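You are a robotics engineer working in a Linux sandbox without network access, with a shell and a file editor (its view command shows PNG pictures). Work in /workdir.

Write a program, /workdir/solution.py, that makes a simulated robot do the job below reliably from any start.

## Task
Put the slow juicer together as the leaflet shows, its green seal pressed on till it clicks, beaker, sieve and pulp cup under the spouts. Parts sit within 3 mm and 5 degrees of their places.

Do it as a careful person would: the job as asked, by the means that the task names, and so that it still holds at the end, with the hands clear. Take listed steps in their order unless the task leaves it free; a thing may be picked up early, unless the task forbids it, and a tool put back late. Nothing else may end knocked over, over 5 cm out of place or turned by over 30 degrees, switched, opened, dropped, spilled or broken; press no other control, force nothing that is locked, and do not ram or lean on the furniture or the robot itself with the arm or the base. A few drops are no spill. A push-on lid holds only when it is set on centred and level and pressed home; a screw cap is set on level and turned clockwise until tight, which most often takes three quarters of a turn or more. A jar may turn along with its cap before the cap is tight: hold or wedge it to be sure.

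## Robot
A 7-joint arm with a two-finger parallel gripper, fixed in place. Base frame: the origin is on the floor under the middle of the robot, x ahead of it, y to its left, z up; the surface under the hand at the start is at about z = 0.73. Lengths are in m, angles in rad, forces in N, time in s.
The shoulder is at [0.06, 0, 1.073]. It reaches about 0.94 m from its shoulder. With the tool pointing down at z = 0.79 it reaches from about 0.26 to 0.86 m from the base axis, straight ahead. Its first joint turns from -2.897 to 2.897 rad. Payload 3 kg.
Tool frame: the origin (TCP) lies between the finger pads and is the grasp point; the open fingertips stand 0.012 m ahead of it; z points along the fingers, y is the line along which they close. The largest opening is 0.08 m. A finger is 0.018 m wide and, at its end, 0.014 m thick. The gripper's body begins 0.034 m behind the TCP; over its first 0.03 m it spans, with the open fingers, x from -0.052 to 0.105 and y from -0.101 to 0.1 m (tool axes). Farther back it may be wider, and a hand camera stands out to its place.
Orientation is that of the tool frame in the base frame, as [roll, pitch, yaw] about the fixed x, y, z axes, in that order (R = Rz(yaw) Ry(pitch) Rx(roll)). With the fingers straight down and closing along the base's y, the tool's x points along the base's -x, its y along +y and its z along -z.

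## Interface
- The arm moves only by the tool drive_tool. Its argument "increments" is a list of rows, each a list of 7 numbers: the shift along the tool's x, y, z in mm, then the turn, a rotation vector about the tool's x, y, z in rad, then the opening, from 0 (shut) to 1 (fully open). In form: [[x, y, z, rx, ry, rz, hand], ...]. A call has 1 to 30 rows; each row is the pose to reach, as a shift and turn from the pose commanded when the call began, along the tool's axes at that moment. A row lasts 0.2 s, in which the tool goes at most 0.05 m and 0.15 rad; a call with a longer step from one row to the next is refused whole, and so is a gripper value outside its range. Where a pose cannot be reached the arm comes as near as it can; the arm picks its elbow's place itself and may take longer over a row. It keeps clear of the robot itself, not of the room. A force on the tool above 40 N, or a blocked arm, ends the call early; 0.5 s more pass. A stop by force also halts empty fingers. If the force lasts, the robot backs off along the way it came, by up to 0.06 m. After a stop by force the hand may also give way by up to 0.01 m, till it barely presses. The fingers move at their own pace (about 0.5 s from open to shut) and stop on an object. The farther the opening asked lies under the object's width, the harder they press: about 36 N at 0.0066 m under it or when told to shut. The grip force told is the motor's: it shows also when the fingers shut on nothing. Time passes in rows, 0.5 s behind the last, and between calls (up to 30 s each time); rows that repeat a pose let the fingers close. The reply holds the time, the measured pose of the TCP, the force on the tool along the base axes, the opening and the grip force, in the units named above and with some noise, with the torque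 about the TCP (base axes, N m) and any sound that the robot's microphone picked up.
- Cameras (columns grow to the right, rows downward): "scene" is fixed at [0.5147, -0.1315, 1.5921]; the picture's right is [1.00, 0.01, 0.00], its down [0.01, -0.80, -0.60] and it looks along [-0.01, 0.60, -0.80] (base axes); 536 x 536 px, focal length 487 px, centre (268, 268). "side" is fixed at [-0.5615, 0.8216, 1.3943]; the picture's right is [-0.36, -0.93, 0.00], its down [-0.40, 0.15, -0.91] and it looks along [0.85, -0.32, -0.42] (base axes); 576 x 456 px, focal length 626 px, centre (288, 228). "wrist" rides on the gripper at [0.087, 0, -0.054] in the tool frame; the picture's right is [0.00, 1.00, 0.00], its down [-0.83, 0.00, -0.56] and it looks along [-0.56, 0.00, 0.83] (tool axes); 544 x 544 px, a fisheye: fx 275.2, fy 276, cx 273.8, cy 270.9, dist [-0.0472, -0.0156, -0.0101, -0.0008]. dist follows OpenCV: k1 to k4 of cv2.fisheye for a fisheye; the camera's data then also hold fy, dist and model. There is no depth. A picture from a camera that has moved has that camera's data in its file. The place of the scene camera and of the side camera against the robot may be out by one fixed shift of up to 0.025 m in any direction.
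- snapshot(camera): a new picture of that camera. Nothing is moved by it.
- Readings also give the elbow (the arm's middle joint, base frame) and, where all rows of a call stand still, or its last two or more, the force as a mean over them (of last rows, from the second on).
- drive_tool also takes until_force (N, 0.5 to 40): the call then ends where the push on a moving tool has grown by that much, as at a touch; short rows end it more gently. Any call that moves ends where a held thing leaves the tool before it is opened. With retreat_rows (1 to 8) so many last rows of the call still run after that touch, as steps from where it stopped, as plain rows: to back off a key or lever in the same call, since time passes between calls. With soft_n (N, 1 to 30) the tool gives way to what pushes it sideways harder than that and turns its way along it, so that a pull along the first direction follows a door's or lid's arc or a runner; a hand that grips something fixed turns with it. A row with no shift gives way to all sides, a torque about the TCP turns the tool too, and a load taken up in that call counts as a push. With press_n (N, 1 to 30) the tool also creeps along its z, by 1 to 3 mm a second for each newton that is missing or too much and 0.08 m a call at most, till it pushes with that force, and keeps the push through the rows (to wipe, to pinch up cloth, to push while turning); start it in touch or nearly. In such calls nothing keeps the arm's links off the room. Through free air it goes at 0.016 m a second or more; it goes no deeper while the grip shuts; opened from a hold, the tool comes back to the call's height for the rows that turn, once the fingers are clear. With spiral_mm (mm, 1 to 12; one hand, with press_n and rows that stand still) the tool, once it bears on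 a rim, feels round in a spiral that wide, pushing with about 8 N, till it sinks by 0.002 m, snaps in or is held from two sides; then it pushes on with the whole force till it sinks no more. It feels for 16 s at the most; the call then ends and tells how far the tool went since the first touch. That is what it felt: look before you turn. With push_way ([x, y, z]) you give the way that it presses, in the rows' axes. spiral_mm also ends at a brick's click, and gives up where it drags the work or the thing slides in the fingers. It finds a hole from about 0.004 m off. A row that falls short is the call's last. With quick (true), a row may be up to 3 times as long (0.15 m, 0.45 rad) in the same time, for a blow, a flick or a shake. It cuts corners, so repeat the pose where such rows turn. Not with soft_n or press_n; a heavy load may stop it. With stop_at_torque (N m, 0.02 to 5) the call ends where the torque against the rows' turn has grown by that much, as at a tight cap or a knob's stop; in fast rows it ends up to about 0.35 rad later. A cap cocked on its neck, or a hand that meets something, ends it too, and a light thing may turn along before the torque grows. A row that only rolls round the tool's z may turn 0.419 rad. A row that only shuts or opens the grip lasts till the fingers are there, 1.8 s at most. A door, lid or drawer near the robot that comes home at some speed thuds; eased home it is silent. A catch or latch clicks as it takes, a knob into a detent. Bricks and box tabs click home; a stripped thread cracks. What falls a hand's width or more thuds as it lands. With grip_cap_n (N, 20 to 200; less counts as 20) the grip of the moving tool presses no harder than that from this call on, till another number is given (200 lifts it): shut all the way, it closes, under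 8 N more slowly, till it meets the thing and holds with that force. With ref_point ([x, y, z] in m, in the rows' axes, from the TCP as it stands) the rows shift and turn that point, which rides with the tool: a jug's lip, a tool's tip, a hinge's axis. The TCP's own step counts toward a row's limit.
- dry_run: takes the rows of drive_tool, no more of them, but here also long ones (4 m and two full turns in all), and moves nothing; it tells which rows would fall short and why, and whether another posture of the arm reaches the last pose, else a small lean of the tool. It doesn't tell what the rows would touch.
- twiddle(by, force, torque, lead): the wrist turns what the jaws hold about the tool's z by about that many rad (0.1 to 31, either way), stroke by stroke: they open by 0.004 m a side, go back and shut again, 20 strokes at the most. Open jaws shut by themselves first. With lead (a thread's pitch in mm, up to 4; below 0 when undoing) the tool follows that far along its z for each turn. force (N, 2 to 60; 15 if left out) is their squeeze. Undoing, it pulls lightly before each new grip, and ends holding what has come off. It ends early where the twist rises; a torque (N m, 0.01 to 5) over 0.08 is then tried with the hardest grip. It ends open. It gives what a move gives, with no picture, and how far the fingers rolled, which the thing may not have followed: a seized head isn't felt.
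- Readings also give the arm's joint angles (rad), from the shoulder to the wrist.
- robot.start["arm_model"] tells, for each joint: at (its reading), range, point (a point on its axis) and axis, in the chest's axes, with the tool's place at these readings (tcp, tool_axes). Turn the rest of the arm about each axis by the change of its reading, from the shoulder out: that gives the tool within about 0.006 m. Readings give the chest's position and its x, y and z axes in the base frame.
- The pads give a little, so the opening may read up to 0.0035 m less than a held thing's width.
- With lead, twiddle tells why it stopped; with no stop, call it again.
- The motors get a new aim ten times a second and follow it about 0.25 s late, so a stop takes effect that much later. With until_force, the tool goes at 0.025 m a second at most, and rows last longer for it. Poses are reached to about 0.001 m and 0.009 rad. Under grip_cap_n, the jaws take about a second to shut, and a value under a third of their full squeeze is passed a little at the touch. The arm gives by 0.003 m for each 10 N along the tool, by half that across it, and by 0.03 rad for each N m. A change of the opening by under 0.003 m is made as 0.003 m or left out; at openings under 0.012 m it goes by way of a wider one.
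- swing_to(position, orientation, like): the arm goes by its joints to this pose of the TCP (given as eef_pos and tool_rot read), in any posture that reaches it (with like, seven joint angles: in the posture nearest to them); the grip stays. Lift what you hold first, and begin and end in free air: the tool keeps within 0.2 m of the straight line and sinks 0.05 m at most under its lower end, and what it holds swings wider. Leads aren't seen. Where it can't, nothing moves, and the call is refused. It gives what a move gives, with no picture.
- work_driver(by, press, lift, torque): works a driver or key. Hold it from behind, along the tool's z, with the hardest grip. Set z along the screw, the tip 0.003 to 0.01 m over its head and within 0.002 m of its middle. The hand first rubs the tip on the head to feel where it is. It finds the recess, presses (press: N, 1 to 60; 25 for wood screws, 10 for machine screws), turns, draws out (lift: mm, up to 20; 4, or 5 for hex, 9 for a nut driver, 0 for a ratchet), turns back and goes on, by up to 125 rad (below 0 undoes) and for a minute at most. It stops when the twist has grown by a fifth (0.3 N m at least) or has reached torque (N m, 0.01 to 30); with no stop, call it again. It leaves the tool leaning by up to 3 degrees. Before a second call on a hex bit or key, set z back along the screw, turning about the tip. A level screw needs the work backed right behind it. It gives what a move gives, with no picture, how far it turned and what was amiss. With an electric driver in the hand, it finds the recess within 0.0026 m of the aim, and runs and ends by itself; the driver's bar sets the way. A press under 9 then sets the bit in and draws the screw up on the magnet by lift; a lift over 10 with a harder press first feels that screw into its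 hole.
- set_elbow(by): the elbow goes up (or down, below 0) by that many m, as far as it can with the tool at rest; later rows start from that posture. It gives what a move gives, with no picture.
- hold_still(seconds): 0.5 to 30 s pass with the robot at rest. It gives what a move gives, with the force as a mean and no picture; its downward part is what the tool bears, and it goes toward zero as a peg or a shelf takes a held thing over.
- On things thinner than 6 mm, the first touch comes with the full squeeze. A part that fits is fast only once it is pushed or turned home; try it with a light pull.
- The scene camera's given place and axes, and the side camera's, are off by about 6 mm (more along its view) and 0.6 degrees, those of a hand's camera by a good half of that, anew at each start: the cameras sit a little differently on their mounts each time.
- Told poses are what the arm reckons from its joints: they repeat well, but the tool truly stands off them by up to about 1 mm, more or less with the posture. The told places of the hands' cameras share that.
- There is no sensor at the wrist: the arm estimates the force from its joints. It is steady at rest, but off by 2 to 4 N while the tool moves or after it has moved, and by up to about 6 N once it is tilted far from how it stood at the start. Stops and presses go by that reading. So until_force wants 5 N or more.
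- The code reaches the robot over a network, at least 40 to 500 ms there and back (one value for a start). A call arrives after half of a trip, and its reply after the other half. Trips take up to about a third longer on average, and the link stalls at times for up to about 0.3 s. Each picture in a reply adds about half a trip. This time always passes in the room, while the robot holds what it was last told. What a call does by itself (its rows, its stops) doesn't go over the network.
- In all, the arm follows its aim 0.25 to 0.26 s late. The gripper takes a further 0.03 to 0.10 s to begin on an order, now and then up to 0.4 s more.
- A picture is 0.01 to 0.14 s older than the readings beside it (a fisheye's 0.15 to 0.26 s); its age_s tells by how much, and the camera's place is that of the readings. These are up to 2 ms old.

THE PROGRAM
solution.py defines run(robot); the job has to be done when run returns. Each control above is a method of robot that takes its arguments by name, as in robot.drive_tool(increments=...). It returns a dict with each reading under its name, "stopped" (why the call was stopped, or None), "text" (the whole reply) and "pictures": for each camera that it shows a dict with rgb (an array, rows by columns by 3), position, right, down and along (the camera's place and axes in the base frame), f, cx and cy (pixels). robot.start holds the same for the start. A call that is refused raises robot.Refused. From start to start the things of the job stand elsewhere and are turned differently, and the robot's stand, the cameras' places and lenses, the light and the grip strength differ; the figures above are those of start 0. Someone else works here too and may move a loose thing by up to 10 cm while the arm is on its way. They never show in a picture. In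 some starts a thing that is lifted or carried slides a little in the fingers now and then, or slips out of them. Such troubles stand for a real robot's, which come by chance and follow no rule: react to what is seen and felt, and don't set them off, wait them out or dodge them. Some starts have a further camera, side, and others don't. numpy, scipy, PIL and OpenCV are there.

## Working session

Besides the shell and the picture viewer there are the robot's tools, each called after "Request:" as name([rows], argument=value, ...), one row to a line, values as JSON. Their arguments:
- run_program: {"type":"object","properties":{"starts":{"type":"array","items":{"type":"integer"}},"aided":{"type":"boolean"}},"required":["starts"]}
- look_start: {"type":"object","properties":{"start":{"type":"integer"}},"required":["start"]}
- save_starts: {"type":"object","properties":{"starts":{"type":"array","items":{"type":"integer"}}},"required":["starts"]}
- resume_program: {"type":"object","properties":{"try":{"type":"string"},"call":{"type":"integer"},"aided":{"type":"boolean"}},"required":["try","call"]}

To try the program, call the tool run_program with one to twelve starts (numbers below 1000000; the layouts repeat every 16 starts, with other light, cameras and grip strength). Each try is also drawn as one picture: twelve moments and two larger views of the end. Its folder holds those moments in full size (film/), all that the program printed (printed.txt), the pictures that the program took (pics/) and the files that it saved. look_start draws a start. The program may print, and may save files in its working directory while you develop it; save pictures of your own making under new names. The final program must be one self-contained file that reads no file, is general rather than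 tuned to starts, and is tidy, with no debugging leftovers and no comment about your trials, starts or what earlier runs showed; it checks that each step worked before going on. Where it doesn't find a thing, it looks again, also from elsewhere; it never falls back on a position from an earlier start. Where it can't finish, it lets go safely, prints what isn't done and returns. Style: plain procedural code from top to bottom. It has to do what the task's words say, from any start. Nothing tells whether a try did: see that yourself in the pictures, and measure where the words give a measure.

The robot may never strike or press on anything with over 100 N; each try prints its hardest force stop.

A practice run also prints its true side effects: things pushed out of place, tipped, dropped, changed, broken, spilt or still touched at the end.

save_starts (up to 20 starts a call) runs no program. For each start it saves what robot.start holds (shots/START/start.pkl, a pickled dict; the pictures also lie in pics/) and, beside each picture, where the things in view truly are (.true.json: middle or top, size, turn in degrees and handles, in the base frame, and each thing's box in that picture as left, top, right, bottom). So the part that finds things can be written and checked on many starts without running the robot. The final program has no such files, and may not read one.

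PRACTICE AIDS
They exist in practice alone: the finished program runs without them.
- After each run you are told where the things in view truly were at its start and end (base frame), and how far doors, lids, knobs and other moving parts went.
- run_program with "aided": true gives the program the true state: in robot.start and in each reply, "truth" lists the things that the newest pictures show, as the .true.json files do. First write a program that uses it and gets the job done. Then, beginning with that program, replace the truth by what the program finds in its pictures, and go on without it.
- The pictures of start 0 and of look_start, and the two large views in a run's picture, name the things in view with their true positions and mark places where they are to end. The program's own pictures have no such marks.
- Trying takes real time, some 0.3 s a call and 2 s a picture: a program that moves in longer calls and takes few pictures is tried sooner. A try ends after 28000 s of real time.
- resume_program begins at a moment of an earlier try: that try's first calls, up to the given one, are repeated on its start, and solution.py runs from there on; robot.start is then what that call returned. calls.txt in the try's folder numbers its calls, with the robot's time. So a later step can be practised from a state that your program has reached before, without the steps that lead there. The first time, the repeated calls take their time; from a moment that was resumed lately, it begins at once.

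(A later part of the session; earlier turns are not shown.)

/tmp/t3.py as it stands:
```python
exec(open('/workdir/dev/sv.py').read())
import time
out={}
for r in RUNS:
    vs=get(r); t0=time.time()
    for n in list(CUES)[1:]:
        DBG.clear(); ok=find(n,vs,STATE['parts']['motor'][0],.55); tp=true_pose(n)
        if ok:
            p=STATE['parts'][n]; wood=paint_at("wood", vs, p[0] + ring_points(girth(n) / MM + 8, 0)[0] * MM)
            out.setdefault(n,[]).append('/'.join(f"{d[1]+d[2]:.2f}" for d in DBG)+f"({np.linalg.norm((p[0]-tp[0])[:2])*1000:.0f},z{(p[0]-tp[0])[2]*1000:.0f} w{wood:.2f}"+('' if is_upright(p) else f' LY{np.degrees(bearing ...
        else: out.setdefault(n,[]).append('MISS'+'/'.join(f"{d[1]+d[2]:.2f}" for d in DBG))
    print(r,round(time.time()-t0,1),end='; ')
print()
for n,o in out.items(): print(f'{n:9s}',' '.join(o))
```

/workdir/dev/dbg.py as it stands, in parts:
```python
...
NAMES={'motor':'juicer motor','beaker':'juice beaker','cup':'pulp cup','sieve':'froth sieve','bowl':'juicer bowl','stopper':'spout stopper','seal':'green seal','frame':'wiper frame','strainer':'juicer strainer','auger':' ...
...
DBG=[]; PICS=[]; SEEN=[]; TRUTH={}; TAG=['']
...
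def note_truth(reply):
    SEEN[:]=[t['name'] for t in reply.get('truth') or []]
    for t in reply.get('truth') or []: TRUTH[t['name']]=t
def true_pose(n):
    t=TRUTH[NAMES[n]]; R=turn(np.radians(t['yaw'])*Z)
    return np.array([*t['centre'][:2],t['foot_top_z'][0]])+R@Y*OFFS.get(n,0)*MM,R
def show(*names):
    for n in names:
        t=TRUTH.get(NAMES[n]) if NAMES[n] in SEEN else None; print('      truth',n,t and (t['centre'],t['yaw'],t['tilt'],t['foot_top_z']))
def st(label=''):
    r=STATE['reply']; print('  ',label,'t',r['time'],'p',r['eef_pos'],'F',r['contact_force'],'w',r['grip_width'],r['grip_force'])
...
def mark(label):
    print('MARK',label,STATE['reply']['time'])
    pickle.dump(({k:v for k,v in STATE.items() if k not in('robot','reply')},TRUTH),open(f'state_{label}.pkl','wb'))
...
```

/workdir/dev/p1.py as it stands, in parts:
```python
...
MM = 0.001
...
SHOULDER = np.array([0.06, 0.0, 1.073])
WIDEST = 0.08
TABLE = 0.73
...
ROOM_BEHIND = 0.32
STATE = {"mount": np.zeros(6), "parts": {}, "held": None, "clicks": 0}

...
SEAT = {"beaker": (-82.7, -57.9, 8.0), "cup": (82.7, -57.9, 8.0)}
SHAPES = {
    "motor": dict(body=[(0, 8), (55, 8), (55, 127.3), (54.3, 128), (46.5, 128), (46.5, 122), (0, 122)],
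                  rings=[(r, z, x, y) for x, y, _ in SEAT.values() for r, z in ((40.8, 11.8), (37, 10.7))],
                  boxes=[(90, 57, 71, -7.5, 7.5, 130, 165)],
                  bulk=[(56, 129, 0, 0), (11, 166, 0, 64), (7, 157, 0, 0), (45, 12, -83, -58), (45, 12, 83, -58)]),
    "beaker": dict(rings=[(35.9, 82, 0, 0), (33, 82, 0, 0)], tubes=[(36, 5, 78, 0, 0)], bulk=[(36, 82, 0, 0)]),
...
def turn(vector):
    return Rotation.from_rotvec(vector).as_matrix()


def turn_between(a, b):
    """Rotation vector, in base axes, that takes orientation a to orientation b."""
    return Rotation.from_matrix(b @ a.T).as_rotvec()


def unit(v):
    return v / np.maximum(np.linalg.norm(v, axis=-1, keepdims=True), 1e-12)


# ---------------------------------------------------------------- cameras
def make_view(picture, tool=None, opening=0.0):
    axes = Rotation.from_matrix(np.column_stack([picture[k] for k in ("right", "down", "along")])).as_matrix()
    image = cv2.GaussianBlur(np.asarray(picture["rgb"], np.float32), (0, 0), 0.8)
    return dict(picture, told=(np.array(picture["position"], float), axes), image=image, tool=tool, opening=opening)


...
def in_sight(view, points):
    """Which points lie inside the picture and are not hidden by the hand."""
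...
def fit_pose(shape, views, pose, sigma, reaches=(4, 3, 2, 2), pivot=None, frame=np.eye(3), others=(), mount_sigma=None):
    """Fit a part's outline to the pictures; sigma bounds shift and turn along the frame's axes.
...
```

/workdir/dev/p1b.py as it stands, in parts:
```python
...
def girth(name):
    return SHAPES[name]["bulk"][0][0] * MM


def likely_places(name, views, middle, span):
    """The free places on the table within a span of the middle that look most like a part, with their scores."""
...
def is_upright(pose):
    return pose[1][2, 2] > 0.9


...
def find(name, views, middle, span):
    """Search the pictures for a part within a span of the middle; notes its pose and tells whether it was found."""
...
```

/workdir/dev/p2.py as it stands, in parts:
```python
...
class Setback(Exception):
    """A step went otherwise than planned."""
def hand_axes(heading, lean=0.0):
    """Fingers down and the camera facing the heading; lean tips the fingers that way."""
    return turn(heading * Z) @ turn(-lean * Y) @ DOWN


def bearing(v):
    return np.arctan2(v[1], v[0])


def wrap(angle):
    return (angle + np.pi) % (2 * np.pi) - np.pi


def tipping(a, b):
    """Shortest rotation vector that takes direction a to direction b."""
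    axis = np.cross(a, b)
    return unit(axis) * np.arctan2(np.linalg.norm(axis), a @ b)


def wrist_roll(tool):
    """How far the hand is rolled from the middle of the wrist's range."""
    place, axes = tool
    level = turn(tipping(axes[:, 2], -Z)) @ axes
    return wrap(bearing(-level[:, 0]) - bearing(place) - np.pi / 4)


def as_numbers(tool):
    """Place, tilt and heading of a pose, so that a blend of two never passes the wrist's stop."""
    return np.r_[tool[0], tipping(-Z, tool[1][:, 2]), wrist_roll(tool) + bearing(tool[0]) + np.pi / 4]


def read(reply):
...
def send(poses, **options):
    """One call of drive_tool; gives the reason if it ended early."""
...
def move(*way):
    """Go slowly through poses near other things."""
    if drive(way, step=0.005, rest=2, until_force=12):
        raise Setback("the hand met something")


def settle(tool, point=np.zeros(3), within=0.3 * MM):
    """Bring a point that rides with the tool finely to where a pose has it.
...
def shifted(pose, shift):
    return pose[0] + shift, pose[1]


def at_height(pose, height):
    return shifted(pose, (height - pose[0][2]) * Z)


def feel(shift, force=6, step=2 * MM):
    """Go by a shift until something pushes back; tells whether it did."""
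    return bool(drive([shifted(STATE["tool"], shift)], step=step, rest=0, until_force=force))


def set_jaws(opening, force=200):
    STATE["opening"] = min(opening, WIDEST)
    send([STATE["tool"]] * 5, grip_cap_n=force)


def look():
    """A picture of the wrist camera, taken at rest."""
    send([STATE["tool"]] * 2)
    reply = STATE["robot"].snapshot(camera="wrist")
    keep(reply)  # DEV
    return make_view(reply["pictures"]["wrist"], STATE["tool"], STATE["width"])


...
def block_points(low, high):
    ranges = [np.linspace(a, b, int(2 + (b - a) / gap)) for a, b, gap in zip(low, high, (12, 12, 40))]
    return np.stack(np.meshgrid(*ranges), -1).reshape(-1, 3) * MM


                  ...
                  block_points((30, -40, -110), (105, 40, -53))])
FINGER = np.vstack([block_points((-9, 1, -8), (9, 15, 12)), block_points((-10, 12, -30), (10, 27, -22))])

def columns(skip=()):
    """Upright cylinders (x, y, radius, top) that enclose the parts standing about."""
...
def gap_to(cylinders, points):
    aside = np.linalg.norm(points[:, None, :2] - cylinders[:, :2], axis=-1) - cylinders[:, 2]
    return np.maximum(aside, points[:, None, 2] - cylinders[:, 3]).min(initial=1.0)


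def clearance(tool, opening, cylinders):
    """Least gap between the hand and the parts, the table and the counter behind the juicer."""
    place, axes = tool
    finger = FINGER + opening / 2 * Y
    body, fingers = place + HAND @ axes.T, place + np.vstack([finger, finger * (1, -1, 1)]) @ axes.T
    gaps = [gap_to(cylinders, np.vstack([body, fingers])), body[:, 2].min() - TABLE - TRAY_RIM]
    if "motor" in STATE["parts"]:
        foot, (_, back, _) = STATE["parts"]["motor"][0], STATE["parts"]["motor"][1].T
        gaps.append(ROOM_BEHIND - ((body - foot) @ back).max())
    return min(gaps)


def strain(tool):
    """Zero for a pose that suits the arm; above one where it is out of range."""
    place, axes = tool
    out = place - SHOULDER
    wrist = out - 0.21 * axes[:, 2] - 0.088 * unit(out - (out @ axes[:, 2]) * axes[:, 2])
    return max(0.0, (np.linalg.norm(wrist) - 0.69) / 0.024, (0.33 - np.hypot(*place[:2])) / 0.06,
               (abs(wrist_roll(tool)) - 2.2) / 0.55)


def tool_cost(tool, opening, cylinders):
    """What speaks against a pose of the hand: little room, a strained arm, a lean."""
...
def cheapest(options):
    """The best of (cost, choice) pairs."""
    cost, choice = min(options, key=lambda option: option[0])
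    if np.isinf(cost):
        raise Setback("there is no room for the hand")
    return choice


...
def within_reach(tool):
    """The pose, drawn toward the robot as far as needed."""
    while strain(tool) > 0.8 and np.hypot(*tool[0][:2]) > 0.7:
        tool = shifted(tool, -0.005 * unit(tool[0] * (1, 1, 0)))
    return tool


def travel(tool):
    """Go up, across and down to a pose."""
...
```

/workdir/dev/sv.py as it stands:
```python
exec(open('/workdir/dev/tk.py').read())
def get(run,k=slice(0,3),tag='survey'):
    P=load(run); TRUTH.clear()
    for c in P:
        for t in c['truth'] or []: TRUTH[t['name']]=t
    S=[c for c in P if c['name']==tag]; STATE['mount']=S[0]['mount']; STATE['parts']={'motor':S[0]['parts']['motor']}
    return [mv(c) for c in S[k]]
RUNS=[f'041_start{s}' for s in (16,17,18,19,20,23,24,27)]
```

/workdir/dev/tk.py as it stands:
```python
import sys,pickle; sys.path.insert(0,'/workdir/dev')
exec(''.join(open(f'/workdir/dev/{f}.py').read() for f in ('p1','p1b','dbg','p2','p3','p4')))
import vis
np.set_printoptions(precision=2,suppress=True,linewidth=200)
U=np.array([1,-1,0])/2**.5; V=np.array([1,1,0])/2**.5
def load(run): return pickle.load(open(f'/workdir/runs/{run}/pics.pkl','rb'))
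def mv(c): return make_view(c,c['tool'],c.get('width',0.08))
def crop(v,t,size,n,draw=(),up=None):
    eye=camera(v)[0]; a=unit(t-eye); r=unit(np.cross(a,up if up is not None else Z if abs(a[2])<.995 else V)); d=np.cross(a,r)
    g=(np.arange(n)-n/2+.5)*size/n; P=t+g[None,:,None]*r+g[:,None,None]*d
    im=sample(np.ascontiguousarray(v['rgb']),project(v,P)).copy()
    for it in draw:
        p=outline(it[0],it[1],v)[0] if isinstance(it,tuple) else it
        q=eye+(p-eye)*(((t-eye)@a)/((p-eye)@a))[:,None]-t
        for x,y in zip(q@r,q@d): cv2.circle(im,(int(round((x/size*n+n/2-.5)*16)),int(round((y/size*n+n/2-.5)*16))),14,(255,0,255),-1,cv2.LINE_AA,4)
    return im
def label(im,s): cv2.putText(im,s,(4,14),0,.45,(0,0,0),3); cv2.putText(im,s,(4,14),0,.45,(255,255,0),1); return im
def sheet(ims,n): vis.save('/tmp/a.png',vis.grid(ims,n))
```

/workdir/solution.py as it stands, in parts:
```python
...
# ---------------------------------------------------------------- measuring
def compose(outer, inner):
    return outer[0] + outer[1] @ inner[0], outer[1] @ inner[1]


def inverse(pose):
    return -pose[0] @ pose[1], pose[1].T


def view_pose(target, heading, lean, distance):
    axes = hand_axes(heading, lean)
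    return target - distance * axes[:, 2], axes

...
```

```bash
cd /workdir; cp dev/p3.py dev/p3_old.py; cp dev/p4.py dev/p4_old.py; cat > dev/p3.py <<'E'


# ---------------------------------------------------------------- knowing where the parts are
# Places to look from, in metres to the right of the motor and behind it.
STATIONS = ((-0.26, -0.03), (0, -0.03), (0.26, -0.03), (0.36, -0.12), (0.13, 0.1), (-0.13, 0.1), (-0.36, -0.12))


def view_pose(target, heading, lean, distance):
    axes = hand_axes(heading, lean)
    return target - distance * axes[:, 2], axes


def overview(place):
    """A picture from high above a place."""
    place = unit(place * (1, 1, 0)) * max(np.hypot(*place[:2]), 0.35) + (TABLE + 0.35) * Z
    travel(within_reach((place, hand_axes(bearing(place), np.radians(-15)))))
    return look()


def calibrate():
    """Measure the motor and the wrist camera's mount together, from views all round."""
    TAG[0] = "calibrate"  # DEV
    foot, views = STATE["parts"]["motor"][0], []
    for roll, lean, distance in ((-80, 0, 0.08), (-30, -25, 0.14), (0, 0, 0.08), (45, 20, 0.15), (90, 0, 0.08),
                                 (120, -25, 0.14), (170, 0, 0.08)):
        tool = view_pose(foot + 0.125 * Z, bearing(foot) + np.radians(roll), np.radians(lean), distance)
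        if np.isfinite(tool_cost(tool, WIDEST, columns())):
            travel(tool)
            views.append(look())
    STATE["mount"] = np.zeros(6)
    STATE["parts"]["motor"], support = fit_pose(
        SHAPES["motor"], views, STATE["parts"]["motor"], (0.01, 0.01, 0.0003, 0, 0, 0.1), (12, 9, 6, 4, 3, 2, 2, 2),
        mount_sigma=(0.005, 0.005, 0.005, 0.01, 0.01, 0.01))
    print("   motor", err("motor"), round(support, 2), len(views), STATE["mount"] * 1000)  # DEV
    return support > 0.45


def find_motor():
    """Find the motor where the scene camera suggests, or else by looking round."""
    scene = make_view(STATE["robot"].snapshot(camera="scene")["pictures"]["scene"])
    guesses = [place for score, place in likely_places("motor", [scene], 0.4 * X, 0.7) if score > 0.52]
    guesses += [turn(angle * Z) @ STATE["tool"][0] for angle in (0, -0.5, -1.0, -1.5)]
    TAG[0] = "first"  # DEV
    if not any(find("motor", [overview(place)], place, 0.25) and calibrate() for place in guesses):
        raise Setback("the motor was not found")
    STATE["room"] = STATE["parts"]["motor"]


def survey(names):
    """Look over the whole table until the named parts are found."""
    TAG[0] = "survey"  # DEV
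    foot, axes = STATE["parts"]["motor"]
    views = []
    for station in STATIONS:
        views.append(overview(foot + axes @ (*station, 0)))
        if len(views) >= 3:
            names = [name for name in names if not find(name, views, foot, 0.6)]
            if not names:
                return
    raise Setback("not found: " + ", ".join(names))


def locate(name):
    """Look again where a loose part and its neighbours are, since they may have been moved."""
    TAG[0] = "locate " + name  # DEV
    if name not in STATE["parts"]:
        return survey([name])
    place = STATE["parts"][name][0]
    view = overview(place)
    for other, (spot, _) in list(STATE["parts"].items()):
        if other not in STATE["fitted"] and np.linalg.norm(spot - place) < 0.25 and in_sight(view, spot[None])[0]:
            DBG.clear()  # DEV
            found = find(other, [view], spot, 0.13)
            if not found or np.linalg.norm(spot - STATE["parts"][other][0]) > 0.008: print("   LOCATE", other, found, err(other), [(round(d[1], 2), round(d[2], 2)) for d in DBG])  # DEV
            if not found and other == name:
                del STATE["parts"][name]
    if name not in STATE["parts"]:
        survey([name])


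def neighbours(name):
    """The parts that may hide a given one."""
    near = [(SHAPES[other], pose) for other, pose in STATE["parts"].items()
            if other != name and np.linalg.norm(pose[0] - STATE["parts"][name][0]) < 0.2]
    if STATE["held"]:
        near.append((SHAPES[STATE["held"]], compose(STATE["tool"], STATE["grip"])))
    return near


def close_views(name, headings, gap):
    """Pictures from a gap above a part, with the hand turned about as the headings ask."""
    (place, axes), views = STATE["parts"][name], []
    top = place + max(column[1] for column in SHAPES[name]["bulk"]) * MM * Z
    for wanted in headings:
        tools = [view_pose(top, wanted + aside, lean, gap + more) for aside in np.radians([0, 30, -30, 60, -60, 180])
                 for lean in np.radians([0, 20, -20]) for more in (0, 0.05)]
        travel(cheapest([(tool_cost(tool, WIDEST, columns()) + 0.01 * k, tool) for k, tool in enumerate(tools)]))
        views.append(look())
    return views


def measure_grip(view):
    """Where the held part really sits in the fingers."""
    name, tool = STATE["held"], STATE["tool"]
    squash = np.diag([1, min(1, STATE["width"] / 0.034) if name == "seal" else 1, 1])
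    guess = compose(tool, (STATE["grip"][0], squash @ STATE["grip"][1]))
    sigma = (0.002, 0.0005, 0.0005 if name == "seal" else 0.002, 0.02, 0.06, 0.02)
    pose, support = fit_pose(SHAPES[name], [view], guess, sigma, (6, 4, 3, 2, 2), tool[0], tool[1])
    place, axes = compose(inverse(tool), pose)
    before = STATE["grip"]  # DEV
    STATE["grip"] = place, Rotation.from_matrix(np.linalg.inv(squash) @ axes).as_matrix()
    print("   grip", name, (STATE["grip"][0] * 1000).round(1), "moved", ((STATE["grip"][0] - before[0]) * 1000).round(1), np.degrees(turn_between(before[1], STATE["grip"][1])).round(1), round(support, 2))  # DEV
    return support
E
cat > dev/p4.py <<'E'


# ---------------------------------------------------------------- taking a part
# spot: where the TCP goes, in the part's frame; jaws: opening on the way in, opening asked, width held (mm)
GRIPS = {
    "beaker": dict(spot=(0, 0, 78), jaws=(80, 0, 71)),
    "cup": dict(spot=(0, 0, 78), jaws=(80, 0, 71)),
    "sieve": dict(spot=(0, 0, 25), jaws=(80, 0, 73)),
    "bowl": dict(spot=(54.5, 0, 66), jaws=(30, 0, 3)),
    "stopper": dict(spot=(0, 0, 24), jaws=(36, 0, 17)),
    "seal": dict(spot=(0, 0, 16.5), jaws=(44, 31, 31)),
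    "frame": dict(spot=(0, 0, 59), jaws=(46, 80, 65)),
    "strainer": dict(spot=(0, 0, 65), jaws=(34, 80, 50)),
    "auger": dict(spot=(0, 0, 73), jaws=(40, 0, 19.5)),
    "lid": dict(spot=(0, -16, 86), jaws=(64, 0, 42)),
    "pusher": dict(spot=(0, 0, 78), jaws=(64, 0, 43)),
}
HEADINGS = np.radians(np.arange(0, 360, 10))


def toward_back():
    return bearing(STATE["parts"]["motor"][1][:, 1])


def grip_pose(name, heading, lean):
    place, axes = STATE["parts"][name]
    return place + axes @ GRIPS[name]["spot"] * MM, hand_axes(heading, lean)


def choose_grip(name):
    """The heading and lean of the hand that suit a part best where it is."""
    way_in, _, width = GRIPS[name]["jaws"]
    cylinders, opening, spin = columns(skip=[name]), max(way_in, width) * MM, bearing(STATE["parts"][name][1][:, 0])
    headings = spin + np.radians([90, 270]) if name == "bowl" else HEADINGS
    liked = spin + np.pi / 2 if "boxes" in SHAPES[name] else toward_back()
    leans = np.radians([0, -10, 10, -20, 20] + [-30, -40] * (name == "seal"))
    return cheapest([(tool_cost(grip_pose(name, heading, lean), opening, cylinders) + 0.1 * abs(wrap(heading - liked))
                      + 5 * (name == "seal" and lean != 0), (heading, lean)) for heading in headings for lean in leans])


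def check_hold():
    name = STATE["held"]
    if abs(STATE["width"] / MM - GRIPS[name]["jaws"][2]) > 2.5:
        let_go()
        raise Setback("it is not between the fingers")


def take(name):
    way_in, asked, _ = np.array(GRIPS[name]["jaws"]) * MM
    heading, lean = choose_grip(name)
    TAG[0] = "take " + name  # DEV
    STATE["opening"] = WIDEST
    travel(within_reach(shifted(grip_pose(name, heading, lean), 0.05 * Z)))
    view, expected = look(), STATE["parts"][name]
    DBG.clear()  # DEV
    found = find(name, [view], expected[0], 0.03)
    print("   take", name, np.degrees([heading, lean]).round(), err(name), [(round(d[1], 2), round(d[2], 2)) for d in DBG])  # DEV
    if not found or np.linalg.norm(STATE["parts"][name][0] - expected[0]) > 0.012:
        raise Setback("it is no longer where it was")
    STATE["opening"] = way_in
    tool = grip_pose(name, heading, lean)
    settle(shifted(tool, 0.025 * Z), within=0.5 * MM)
    move(tool)
    set_jaws(asked, 200 if name == "auger" else 30)
    st("gripped " + name)  # DEV
    STATE["vacated"].setdefault(name, STATE["parts"][name])
    STATE["held"], STATE["grip"] = name, compose(inverse(STATE["tool"]), STATE["parts"].pop(name))
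    check_hold()
    move(within_reach(shifted(STATE["tool"], 0.03 * Z)))
    check_hold()


def let_go():
    """Open the fingers where they are and draw them out."""
    name = STATE["held"]
    STATE["parts"][name], STATE["held"] = compose(STATE["tool"], STATE["grip"]), None
    set_jaws(GRIPS[name]["jaws"][0] * MM)
    move(within_reach(shifted(STATE["tool"], -0.04 * STATE["tool"][1][:, 2])))


# ---------------------------------------------------------------- placing a part
# The part that carries it, its foot in that part's frame, and the depth to which it goes in (mm).
HOMES = {"beaker": ("motor", SEAT["beaker"], 5), "cup": ("motor", SEAT["cup"], 5), "sieve": ("beaker", (0, 0, 66), 18),
         "bowl": ("motor", (0, 0, 122), 44), "stopper": ("bowl", (-66, -46, 27), 10), "seal": ("bowl", (0, 0, 10), 25),
         "frame": ("bowl", (0, 0, 10), 66), "strainer": ("bowl", (0, 0, 10), 66), "auger": ("bowl", (0, 0, 10), 66),
         "lid": ("bowl", (0, 0, 69), 18), "pusher": ("lid", (0, -16, 29), 67)}
INSIDE = ("seal", "frame", "strainer", "auger")
SEARCH = [np.zeros(3)] + [radius * MM * turn(angle * Z) @ X for radius in (1.2, 2.4) for angle in np.radians([0, 180, 120, 300, 60, 240])]


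def home(name):
    host, offset, _ = HOMES[name]
    return compose(STATE["parts"][host], (np.array(offset) * MM, np.eye(3)))


def tool_for(target):
    return compose(target, inverse(STATE["grip"]))


def ways_to_put(target, skip=()):
    """The turns of the held part at a target that the hand can manage, with their costs."""
    cylinders, options = columns(skip), []
    for spin in [0] if "boxes" in SHAPES[STATE["held"]] else HEADINGS:
        pose = target[0], target[1] @ turn(spin * Z)
        tool = tool_for(pose)
        options.append((tool_cost(tool, STATE["width"] + 0.008, cylinders) + 0.1 * abs(wrap(as_numbers(tool)[6] - toward_back())), pose))
    return options


def set_down():
    """Stand the held part on a place that it or a wider part has left free."""
    name, options = STATE["held"], []
    for other, pose in STATE["vacated"].items():
        if girth(other) >= girth(name) and is_upright(pose) and gap_to(columns(), pose[0][None]) > girth(name):
            far = strain((pose[0], hand_axes(bearing(pose[0]))))
            options += [(cost + 10 * (far > 0.5) + 0.5 * (other != name), target) for cost, target in ways_to_put(pose)]
    tool = tool_for(cheapest(options))
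    travel(within_reach(shifted(tool, 0.012 * Z)))
    if not feel(tool[0] - STATE["tool"][0] - 0.01 * Z):
        raise Setback("there is nothing under it")
    let_go()


def bring_over(name):
    """Carry the held part above its place and measure it there; gives the tool's pose that puts it home."""
    TAG[0] = "put " + name  # DEV
    target = cheapest(ways_to_put(home(name), ("motor", "bowl", *INSIDE) if name in INSIDE else ()))
    travel(shifted(tool_for(target), (HOMES[name][2] + 15) * MM * Z))
    check_hold()
    measure_grip(look())
    return tool_for(target)


def lower(tool, depth, slack):
    """Lower the held part to a pose of the tool, trying round about wherever it catches."""
    lift = depth + 4 * MM
    for offset in SEARCH:
        settle(shifted(tool, offset + lift * Z))
        touched = feel(-(lift + 5 * MM) * Z, step=4 * MM)
        high = STATE["tool"][0][2] - tool[0][2]
        st(f"down {STATE['held']} {(offset * 1000).round(1)}: high by {high * 1000:.1f}")  # DEV
        if not touched:
            raise Setback("there is nothing under it")
        if high < slack:
            return
        lift = high + 4 * MM
    raise Setback("it does not go in")


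def sits_right(name):
    """Look at a part from two sides and tell whether it is in its place."""
    TAG[0] = "inspect " + name  # DEV
    STATE["opening"], target = WIDEST, home(name)
    STATE["parts"][name] = target
    views = close_views(name, (toward_back() + np.pi / 2, toward_back()), 0.04 if name not in INSIDE else 0.06)
    (place, axes), support = fit_pose(SHAPES[name], views, target, (0.002, 0.002, 0.002, 0.03, 0.03, 0.03), (6, 4, 3, 2, 2),
                                      others=neighbours(name))
    spin = wrap(bearing(axes[:, 0]) - bearing(target[1][:, 0]))
    print("   inspect", name, ((place - target[0]) * 1000).round(1), np.degrees(turn_between(target[1], axes)).round(1), round(support, 2)); show(name)  # DEV
    STATE["parts"][name] = np.r_[place[:2], target[0][2]], turn(spin * Z) @ target[1]
    return support > 0.25 and np.linalg.norm(place - target[0]) < 4 * MM and np.linalg.norm(tipping(Z, axes[:, 2])) < 0.09


def press(force, deepest):
    """Press straight down in short steps until the force is reached, or a depth, or a click is heard."""
    (place, axes), clicks = STATE["tool"], STATE["clicks"]
    for _ in range(14):
        stopped = send([(np.r_[place[:2], STATE["tool"][0][2] - 2 * MM], axes)] * 3)
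        LOG.append(f"{(STATE['tool'][0][2] - place[2]) * 1000:.1f}@{STATE['reply']['contact_force'][2]:.0f}")  # DEV
        if stopped or STATE["clicks"] > clicks or STATE["reply"]["contact_force"][2] > force or STATE["tool"][0][2] < deepest:
            break
    print("      press", " ".join(LOG)); LOG.clear()  # DEV


def unload():
    send([shifted(STATE["tool"], 0.012 * Z)] * 3)


def fit_plain(name):
    lower(bring_over(name), HOMES[name][2] * MM, 1.8 * MM)
    let_go()


def fit_stopper(name):
    """Set the stopper into its socket, then push it home with the shut fingertips."""
    tool = bring_over(name)
    lower(tool, HOMES[name][2] * MM, 7.4 * MM)
    press(12, tool[0][2])
    let_go()
    top = home(name)[0] + (22 + 12) * MM * Z
    STATE["opening"] = 0
    tool = cheapest([(tool_cost((top, hand_axes(heading)), 0, columns(skip=[name])) + 0.1 * abs(wrap(heading - toward_back())),
                      (top, hand_axes(heading))) for heading in HEADINGS])
    travel(shifted(tool, 0.012 * Z))
    feel(-0.018 * Z)
    st(f"stopper top high by {(STATE['tool'][0][2] - top[2]) * 1000:.1f}")  # DEV
    if STATE["tool"][0][2] > top[2] + 0.5 * MM:
        press(22, top[2] - 4 * MM)
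    unload()
    move(shifted(tool, 0.03 * Z))


# ---------------------------------------------------------------- the seal
ROCKING = ((0, 1), (0, 2), (0, 3), (1.5, 2), (1.5, 0.5), (0, 1), (-1.5, 0.5), (-1.5, 2), (0, 1.5), (0, 0), (0, -1.5), (0, 0))


def see_seal(view):
    """The seal's pose on the bowl's hub, and the share of its outline that the picture shows."""
    foot, fits = STATE["parts"]["bowl"][0], []
    for tilt, height, count in ((0, 12, 1), (10, 17, 6), (25, 18, 8)):
        for angle in np.arange(count) * 2 * np.pi / count:
            guess = foot + height * MM * Z, turn(np.radians(tilt) * turn(angle * Z) @ X)
            fits.append(fit_pose(SHAPES["seal"], [view], guess, (0.001, 0.001, 0.003, 0.15, 0.15, 0), (4, 3, 2, 2)))
    pose, support = max(fits, key=lambda fit: fit[1])
    print("   seal", ((pose[0] - foot) * 1000).round(1), "tilt", np.degrees(np.arccos(pose[1][2, 2])).round(1), "high", np.degrees(bearing(-pose[1][:, 2])).round(), round(support, 2)); show("seal")  # DEV
    return pose, support


def thread_seal(name):
    """Pass the seal down the shaft as far as the hand fits into the bowl, and let it drop onto the hub."""
    tool = bring_over(name)
    lowest = STATE["parts"]["bowl"][0][2] + 0.042
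    settle(at_height(tool, lowest + 0.011))
    feel(-0.011 * Z)
    st("seal down")  # DEV
    if STATE["tool"][0][2] > lowest + 0.004:
        raise Setback("it does not go onto the shaft")
    let_go()


def auger_over_hub(side, offset, height):
    """The tool's pose that holds the auger so far off the hub that its skirt covers one side of the seal."""
    foot = STATE["parts"]["bowl"][0] - offset * side + height * Z
    tools = [(foot - axes @ STATE["grip"][0], axes) for axes in (hand_axes(bearing(side) + k * np.pi / 2) for k in (1, -1))]
    return min(tools, key=lambda tool: abs(wrist_roll(tool)))


def work_seal(side, cocked, offset):
    """Bear on one side of the seal with the auger's skirt: draw a cocked seal level, or press and rock a level one."""
    tool = auger_over_hub(side, offset, 0.037)
    travel(shifted(tool, 0.045 * Z))
    settle(tool, STATE["grip"][0], 0.5 * MM)
    feel(-0.022 * Z)
    touch, clicks = STATE["tool"], STATE["clicks"]
    st(f"auger touches at {(touch[0] + touch[1] @ STATE['grip'][0] - STATE['parts']['bowl'][0]) * 1000} e {offset * 1000} side {np.degrees(bearing(side)):.0f}")  # DEV
    if cocked:
        for step in range(1, 13):
            aim = np.r_[(touch[0] + step * 0.4 * MM * side)[:2], STATE["tool"][0][2] - 1.5 * MM]
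            if send([(aim, touch[1])] * 3) or STATE["clicks"] > clicks or STATE["reply"]["contact_force"][2] > 22:
                break
    else:
        press(24, STATE["parts"]["bowl"][0][2] + 0.017 + STATE["grip"][0][2])
        place, axes = STATE["tool"]
        foot = place + axes @ STATE["grip"][0]
        leans = [turn(np.radians(a * side + b * np.cross(Z, side))) @ axes for a, b in ROCKING for _ in range(2)]
        if STATE["clicks"] == clicks:
            send([(foot - lean @ STATE["grip"][0], lean) for lean in leans])
    st("worked")  # DEV
    unload()
    move(shifted(tool, 0.045 * Z))


def click_seal():
    """The fingers cannot reach the seal in the bowl, so the auger's skirt presses it on."""
    clicks, side = STATE["clicks"], turn(toward_back() * Z) @ Y
    for attempt in range(10):
        axes = auger_over_hub(side, 0, 0)[1]
        travel((STATE["parts"]["bowl"][0] + 0.165 * Z - 0.025 * axes[:, 0], axes))
        TAG[0] = "see seal"  # DEV
        view = look()
        measure_grip(view)
        (_, axes), support = see_seal(view)
        if STATE["clicks"] > clicks:
            return
        tilt = np.degrees(np.arccos(axes[2, 2]))
        side = unit(-axes[:, 2] * (1, 1, 0)) if tilt > 3 else turn(2.4 * attempt * Z) @ side
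        work_seal(side, tilt > 17, (12 if tilt > 17 else (8.5, 8, 9)[attempt % 3]) * MM)
    raise Setback("the seal does not click")


def fit_seal(name):
    thread_seal(name)
    fetch("auger")
    click_seal()
    set_down()
    sits_right("bowl")


# ---------------------------------------------------------------- the job
ORDER = ("beaker", "cup", "sieve", "bowl", "stopper", "seal", "frame", "strainer", "auger", "lid", "pusher")


def fetch(name):
    locate(name)
    take(name)
    if name == "seal" and STATE["tool"][1][2, 2] > -0.995:
        set_down()
        take(name)


def install(name):
    fetch(name)
    mark(name + "_held")  # DEV
    {"stopper": fit_stopper, "seal": fit_seal}.get(name, fit_plain)(name)
    if name != "seal" and not sits_right(name):
        print("NOT RIGHT", name)
    STATE["fitted"].append(name)
    mark(name)  # DEV


def begin(robot):
    STATE["robot"] = robot
    read(robot.start)
    STATE["opening"] = min(STATE["width"], WIDEST)
    note_truth(robot.start)  # DEV
E
python3 - <<'E'
s=open('/workdir/dev/p1.py').read()
s=s.replace('''STATE = {"mount": np.zeros(6), "parts": {}, "held": None, "clicks": 0}''','''STATE = {"mount": np.zeros(6), "parts": {}, "vacated": {}, "fitted": ["motor"], "held": None, "clicks": 0}''')
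s=s.replace('''

# ---------------------------------------------------------------- cameras''','''

def compose(outer, inner):
    return outer[0] + outer[1] @ inner[0], outer[1] @ inner[1]


def inverse(pose):
    return -pose[0] @ pose[1], pose[1].T


# ---------------------------------------------------------------- cameras''')
open('/workdir/dev/p1.py','w').write(s)
s=open('/workdir/dev/p2.py').read()
s=s.replace('''    if "motor" in STATE["parts"]:
        foot, (_, back, _) = STATE["parts"]["motor"][0], STATE["parts"]["motor"][1].T
        gaps.append(ROOM_BEHIND - ((body - foot) @ back).max())''','''    if "room" in STATE:
        gaps.append(ROOM_BEHIND - ((body - STATE["room"][0]) @ STATE["room"][1][:, 1]).max())''')
s=s.replace('''    gaps = [gap_to(cylinders, np.vstack([body, fingers])), body''','''    gaps = [gap_to(cylinders, np.vstack([body, fingers, wrist_of(tool) + WRIST])), body''')
s=s.replace('''def strain(tool):
    """Zero for a pose that suits the arm; above one where it is out of range."""
    place, axes = tool
    out = place - SHOULDER
    wrist = out - 0.21 * axes[:, 2] - 0.088 * unit(out - (out @ axes[:, 2]) * axes[:, 2])
    return max(0.0, (np.linalg.norm(wrist) - 0.69) / 0.024, (0.33 - np.hypot(*place[:2])) / 0.06,''','''def wrist_of(tool):
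    place, axes = tool
    out = place - SHOULDER
    return place - 0.21 * axes[:, 2] - 0.088 * unit(out - (out @ axes[:, 2]) * axes[:, 2])


def strain(tool):
    """Zero for a pose that suits the arm; above one where it is out of range."""
    return max(0.0, (np.linalg.norm(wrist_of(tool) - SHOULDER) - 0.69) / 0.024, (0.33 - np.hypot(*tool[0][:2])) / 0.06,''')
s=s.replace('''FINGER = ''','''WRIST = block_points((-50, -50, -55), (50, 50, -55))
FINGER = ''')
s=s.replace("key=lambda option: option[0])\n    if np.isinf","key=lambda option: option[0], default=(np.inf, None))\n    if np.isinf")
open('/workdir/dev/p2.py','w').write(s)
s=open('/workdir/dev/dbg.py').read()
s=s.replace("DBG=[];","LOG=[]; DBG=[];")
s+='''def err(n):
    if NAMES[n] not in TRUTH or n not in STATE['parts']: return ''
    t=true_pose(n); p=STATE['parts'][n]
    return f"err {((p[0]-t[0])*1000).round(1)}"+(f" {np.degrees(turn_between(t[1],p[1])[2]):.1f}d" if 'boxes' in SHAPES[n] else '')+('' if is_upright(p) else ' LYING')
'''
open('/workdir/dev/dbg.py','w').write(s)
E
python3 /tmp/t3.py
```

```text
041_start16 14.4; 041_start17 14.2; 041_start18 14.0; 041_start19 12.1; 041_start20 11.4; 041_start23 11.8; 041_start24 11.4; 041_start27 10.9; 
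sieve     1.43(2,z0 w0.09) 1.53(2,z0 w0.07) 1.66(2,z-0 w0.03) 1.38(5,z-0 w0.08) 1.46(4,z0 w0.06) 1.61(1,z0 w0.06) 1.56(2,z0 w0.06) 1.56(1,z0 w0.06)
cup       1.32(3,z-0 w0.00) 1.39/0.79(1,z-0 w0.00) 1.38/0.68/0.63(2,z-0 w0.00) 1.30(4,z-0 w0.00) 1.29/0.74/0.63(4,z-0 w0.00) 1.41/0.80(2,z-0 w0.00) 1.35/0.82(3,z-0 w0.00) 1.19(2,z-0 w0.00)
strainer  1.48/0.64(1,z-0 w-0.00) 1.63/0.75(1,z0 w0.00) 1.71/0.67/0.60(1,z-0 w0.00) 1.43(3,z0 w0.00) 1.46(1,z0 w0.00) 1.71(1,z-0 w-0.00) 1.65(1,z-0 w-0.00) 1.61(2,z-0 w0.00)
pusher    1.29(2,z-0 w0.03) 1.40(1,z-0 w-0.00) 1.37(2,z-0 w0.00) 1.25(4,z-0 w0.00) 1.33(4,z-0 w-0.00) 1.42(1,z-0 w-0.00) 1.46(2,z-0 w0.00) 1.19(1,z-0 w0.04)
bowl      1.08(2,z0 w0.00) 1.26(1,z0 w0.00) 1.21(1,z0 w0.00) 1.14(1,z-0 w0.00) 1.10(1,z0 w0.00) 1.12(1,z-0 w0.00) 1.19(0,z-0 w0.00) 1.20(3,z0 w0.00)
frame     1.19(2,z-0 w0.01) 1.36(1,z0 w0.00) 1.33(2,z-0 w0.01) 1.23(3,z-0 w0.00) 1.17(1,z-0 w0.01) 1.33(1,z-0 w0.01) 1.34(1,z-0 w0.00) 1.29(2,z-0 w0.01)
lid       0.98/0.71/0.70(3,z-0 w0.01) 1.23/0.78/0.76(1,z-0 w0.01) 1.25/0.81/0.79(2,z-1 w0.00) 1.04/0.77(3,z-0 w0.01) 1.13/0.83/0.82(3,z-0 w0.01) 1.20/0.77/0.78(1,z-1 w0.00) 1.22/0.78/0.59(1,z-0 w0.01) 1.24/0.75/0.80(1,z-0 w0.01)
beaker    1.12/0.71(2,z-0 w0.00) 1.24(1,z-0 w0.00) 1.21(3,z-0 w0.00) 1.05(4,z0 w0.00) 1.17/0.75(3,z0 w-0.00) 1.22(1,z-0 w0.00) 1.18/0.57(1,z-0 w0.00) 1.23/0.66(0,z0 w0.00)
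auger     1.29/0.68(2,z-0 w0.00) 1.26(3,z-0 w0.00) 1.27(2,z-0 w0.00) 1.27/0.76(5,z-0 w0.00) 1.23/0.86(4,z-0 w0.00) 1.34/0.74(3,z-0 w0.00) 1.24/0.78(3,z-0 w0.00) 1.27(4,z-0 w0.00)
seal      1.26(2,z-0 w0.65) 1.64(1,z0 w0.00) 1.49(2,z-0 w0.60) 1.25(6,z-0 w0.58) 1.33(4,z0 w0.60) 1.49(0,z-0 w0.66) 1.51(2,z-0 w0.01) 1.51(2,z-0 w0.64)
stopper   1.15(9,z13 w0.58 LY-132) 1.70(1,z-0 w0.02) 1.42(1,z-0 w0.79) 1.22(2,z-0 w0.02) 1.67(2,z-0 w0.03) 1.42(13,z9 w0.32 LY-103) 1.24(2,z-0 w0.79) 1.57(2,z-0 w0.02)
```

```bash
cd /workdir; cat > /tmp/t5.py <<'E'
exec(open('/workdir/dev/sv.py').read())
import json
for s in range(16):
    TRUTH.clear()
    for cam in ('wrist','side','scene'):
        for t in json.load(open(f'/workdir/shots/{s}/pics/000_{cam}.true.json'))['things']: TRUTH[t['name']]=t
    STATE['parts']={n:true_pose(n) for n in NAMES if NAMES[n] in TRUTH}; STATE['room']=STATE['parts']['motor']; STATE['vacated']={}
    o=[]
    for n in ORDER:
        if n not in STATE['parts']: o.append(n+' unseen'); continue
        try:
            h,l=choose_grip(n); tool=grip_pose(n,h,l); gap=clearance(tool,max(GRIPS[n]['jaws'][0],GRIPS[n]['jaws'][2])*MM,columns([n]))
            STATE['vacated'][n]=STATE['parts'][n]
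            STATE['held']=n; STATE['grip']=compose(inverse(tool),STATE['parts'].pop(n)); STATE['width']=GRIPS[n]['jaws'][2]*MM
            if l or gap<.012 or strain(tool)>.5: o.append(f"{n} h{np.degrees(wrap(h-bearing(tool[0]))):.0f} l{np.degrees(l):.0f} gap{gap*1000:.0f} s{strain(tool):.1f};")
            skip=("motor","bowl",*INSIDE) if n in INSIDE else ()
            t=tool_for(cheapest(ways_to_put(home(n),skip))); gap=clearance(t,STATE['width']+.008,columns(skip))
            if gap<.008: o.append(f'put {n} gap{gap*1000:.0f};')
        except Setback as e: o.append(f'{n} FAIL {"take" if n in STATE["parts"] else "put"};')
        STATE['parts'][n]=home(n); STATE['held']=None
    print(s,*o)
E
python3 /tmp/t5.py
```

```text
0 put beaker gap7; put cup gap7; sieve h-81 l10 gap20 s0.0; put sieve gap6; put stopper gap7; seal h1 l10 gap33 s0.5; put pusher gap5;
1 put beaker gap7; put cup gap7; sieve h-31 l10 gap20 s0.0; put sieve gap6; stopper FAIL take; seal h-13 l0 gap13 s1.0; pusher h6 l10 gap98 s0.3; put pusher gap6;
2 put beaker gap7; put cup gap7; put sieve gap6; put stopper gap7; seal h4 l10 gap18 s0.3; put pusher gap5;
3 put beaker gap7; put cup gap7; sieve h-31 l10 gap22 s0.0; put sieve gap6; stopper FAIL take; seal h178 l-20 gap21 s0.2; pusher h6 l10 gap98 s0.3; put pusher gap6;
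4 put beaker gap7; put cup gap7; put sieve gap5; put stopper gap7; seal h179 l-30 gap19 s1.0; pusher h23 l10 gap98 s0.0; put pusher gap6;
5 put beaker gap7; put cup gap7; put sieve gap5; stopper FAIL take; put pusher gap5;
6 put beaker gap7; put cup gap7; put sieve gap5; stopper FAIL take; put pusher gap5;
7 put beaker gap7; put cup gap7; put sieve gap5; put stopper gap7; seal h158 l-40 gap9 s0.9; pusher h6 l10 gap98 s0.3; put pusher gap6;
8 put beaker gap7; put cup gap7; put sieve gap5; put stopper gap7; seal h168 l-10 gap4 s0.0; pusher h6 l10 gap98 s0.3; put pusher gap6;
9 put beaker gap7; put cup gap7; put sieve gap5; put stopper gap7; seal h-5 l0 gap9 s0.0; pusher h23 l20 gap84 s0.0; put pusher gap6;
10 put beaker gap7; put cup gap7; put sieve gap5; stopper FAIL take; put pusher gap5;
11 put beaker gap7; put cup gap7; sieve h-5 l10 gap20 s0.1; put sieve gap6; stopper FAIL take; seal FAIL take; pusher h25 l10 gap98 s0.0; put pusher gap6;
12 put beaker gap7; put cup gap7; put sieve gap5; stopper FAIL take; seal h-6 l10 gap23 s0.4; pusher h32 l10 gap98 s0.0; put pusher gap6;
13 put beaker gap7; put cup gap7; put sieve gap6; put stopper gap7; put pusher gap6;
14 put beaker gap7; put cup gap7; put sieve gap5; put stopper gap7; put pusher gap5;
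15 put beaker gap7; put cup gap7; put sieve gap5; stopper FAIL take; put pusher gap6;
```

```bash
cd /workdir; cat > /tmp/t6.py <<'E'
exec(open('/workdir/dev/sv.py').read())
import json
def lay(s):
    TRUTH.clear()
    for cam in ('wrist','side','scene'):
        for t in json.load(open(f'/workdir/shots/{s}/pics/000_{cam}.true.json'))['things']: TRUTH[t['name']]=t
    STATE['parts']={n:true_pose(n) for n in NAMES if NAMES[n] in TRUTH}; STATE['room']=STATE['parts']['motor']; STATE['vacated']={}
for s in range(16):
    lay(s); M=STATE['parts']['motor']; o=[]
    for n in ('stopper','seal'):
        lay(s); p=STATE['parts'][n][0]; o.append(f"{n} uv {((p-M[0])@M[1]*1000)[:2].round()} r{np.hypot(*p[:2]):.2f} z{p[2]:.3f}")
        for stage in range(2):
            best=[]
            for l in (0,-10,10,-20,20,-30,-40):
                g=[(clearance(t,GRIPS[n]['jaws'][0]*MM,columns([n])),strain(t)) for h in HEADINGS for t in [grip_pose(n,h,np.radians(l))] if strain(t)<1]
                best.append(f"{max(g)[0]*1000:.0f}" if g else '-')
            o.append('['+' '.join(best)+']')
            for k in ORDER[:4]: STATE['parts'][k]=home(k)
    print(s,*o)
E
python3 /tmp/t6.py
```

```text
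0 stopper uv [-193. -236.] r0.41 z0.726 [26 20 32 23 22 22 13] [42 36 36 30 22 22 13] seal uv [-107.  229.] r0.85 z0.730 [- -4 33 7 18 16 9] [- -4 33 7 18 16 9]
1 stopper uv [-170.  -64.] r0.61 z0.734 [1 2 1 1 7 6 1] [-4 -8 -5 -1 0 5 13] seal uv [-359.  107.] r0.82 z0.734 [13 1 -6 -10 -14 -17 -20] [13 1 -6 -10 -14 -17 -20]
2 stopper uv [-132. -215.] r0.38 z0.730 [37 38 40 34 26 26 17] [46 40 40 34 26 26 17] seal uv [-292.  207.] r0.83 z0.730 [- 16 33 26 18 19 9] [- 16 33 26 18 19 9]
3 stopper uv [-170.  -64.] r0.61 z0.734 [1 2 1 1 7 6 1] [-4 -8 -5 -1 0 5 13] seal uv [-209.  191.] r0.87 z0.730 [- - - 21 8 12 1] [- - - 21 8 12 1]
4 stopper uv [-175. -187.] r0.50 z0.734 [23 15 28 23 27 22 21] [50 44 44 38 30 30 21] seal uv [-294.  195.] r0.90 z0.730 [- - - - - 19 9] [- - - - - 19 9]
5 stopper uv [-170.  -64.] r0.53 z0.734 [1 3 1 1 7 -7 -6] [-4 -8 -5 -1 -1 5 13] seal uv [-213.  177.] r0.78 z0.730 [32 20 19 21 18 12 3] [32 20 19 21 18 12 3]
6 stopper uv [-170.  -64.] r0.52 z0.734 [1 2 1 0 7 -1 1] [-4 -8 -5 -1 -1 5 13] seal uv [-177.  179.] r0.76 z0.730 [33 23 26 26 18 15 9] [33 23 26 26 18 15 9]
7 stopper uv [-146. -218.] r0.45 z0.730 [37 27 40 32 26 26 17] [46 40 40 34 26 26 17] seal uv [-210.  233.] r0.91 z0.730 [- - - - - - 9] [- - - - - - 9]
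8 stopper uv [-108. -206.] r0.46 z0.730 [46 40 40 34 26 26 17] [46 40 40 34 26 26 17] seal uv [-339.  121.] r0.83 z0.734 [- 4 -6 -2 -14 -7 -12] [- 4 -6 -2 -14 -7 -12]
9 stopper uv [-183. -178.] r0.44 z0.734 [11 12 18 17 17 16 15] [50 44 44 38 30 30 21] seal uv [-325.  122.] r0.75 z0.734 [10 21 19 28 22 -0 -10] [10 21 19 28 22 -0 -10]
10 stopper uv [-170.  -64.] r0.56 z0.734 [1 3 1 1 7 6 1] [-4 -8 -5 -1 -1 5 13] seal uv [-371.   95.] r0.76 z0.734 [13 20 17 3 3 -5 -11] [13 20 17 3 3 -5 -11]
11 stopper uv [-170.  -64.] r0.67 z0.734 [1 2 1 1 6 -1 1] [-4 -8 -5 -1 0 5 13] seal uv [-175.  184.] r0.91 z0.730 [- - - - - - 1] [- - - - - - -8]
12 stopper uv [-171.  -64.] r0.56 z0.734 [-0 2 1 1 6 6 1] [-4 -8 -5 -1 0 5 13] seal uv [-166.  231.] r0.85 z0.730 [- -6 25 5 18 19 9] [- -6 25 5 18 19 9]
13 stopper uv [-166. -196.] r0.39 z0.734 [25 19 30 25 30 30 21] [50 44 44 38 30 30 21] seal uv [-312.  183.] r0.80 z0.730 [29 33 25 26 18 19 9] [29 33 25 26 18 19 9]
14 stopper uv [-181. -173.] r0.36 z0.734 [10 12 17 19 19 18 18] [50 43 44 38 30 30 21] seal uv [-244.  237.] r0.77 z0.730 [27 9 29 -1 18 16 9] [27 9 29 -1 18 16 9]
15 stopper uv [-170.  -63.] r0.46 z0.734 [1 3 1 7 7 6 1] [-4 -8 -5 -1 -1 5 13] seal uv [-270.  172.] r0.69 z0.730 [36 29 22 26 18 19 9] [36 29 22 26 18 19 9]
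```

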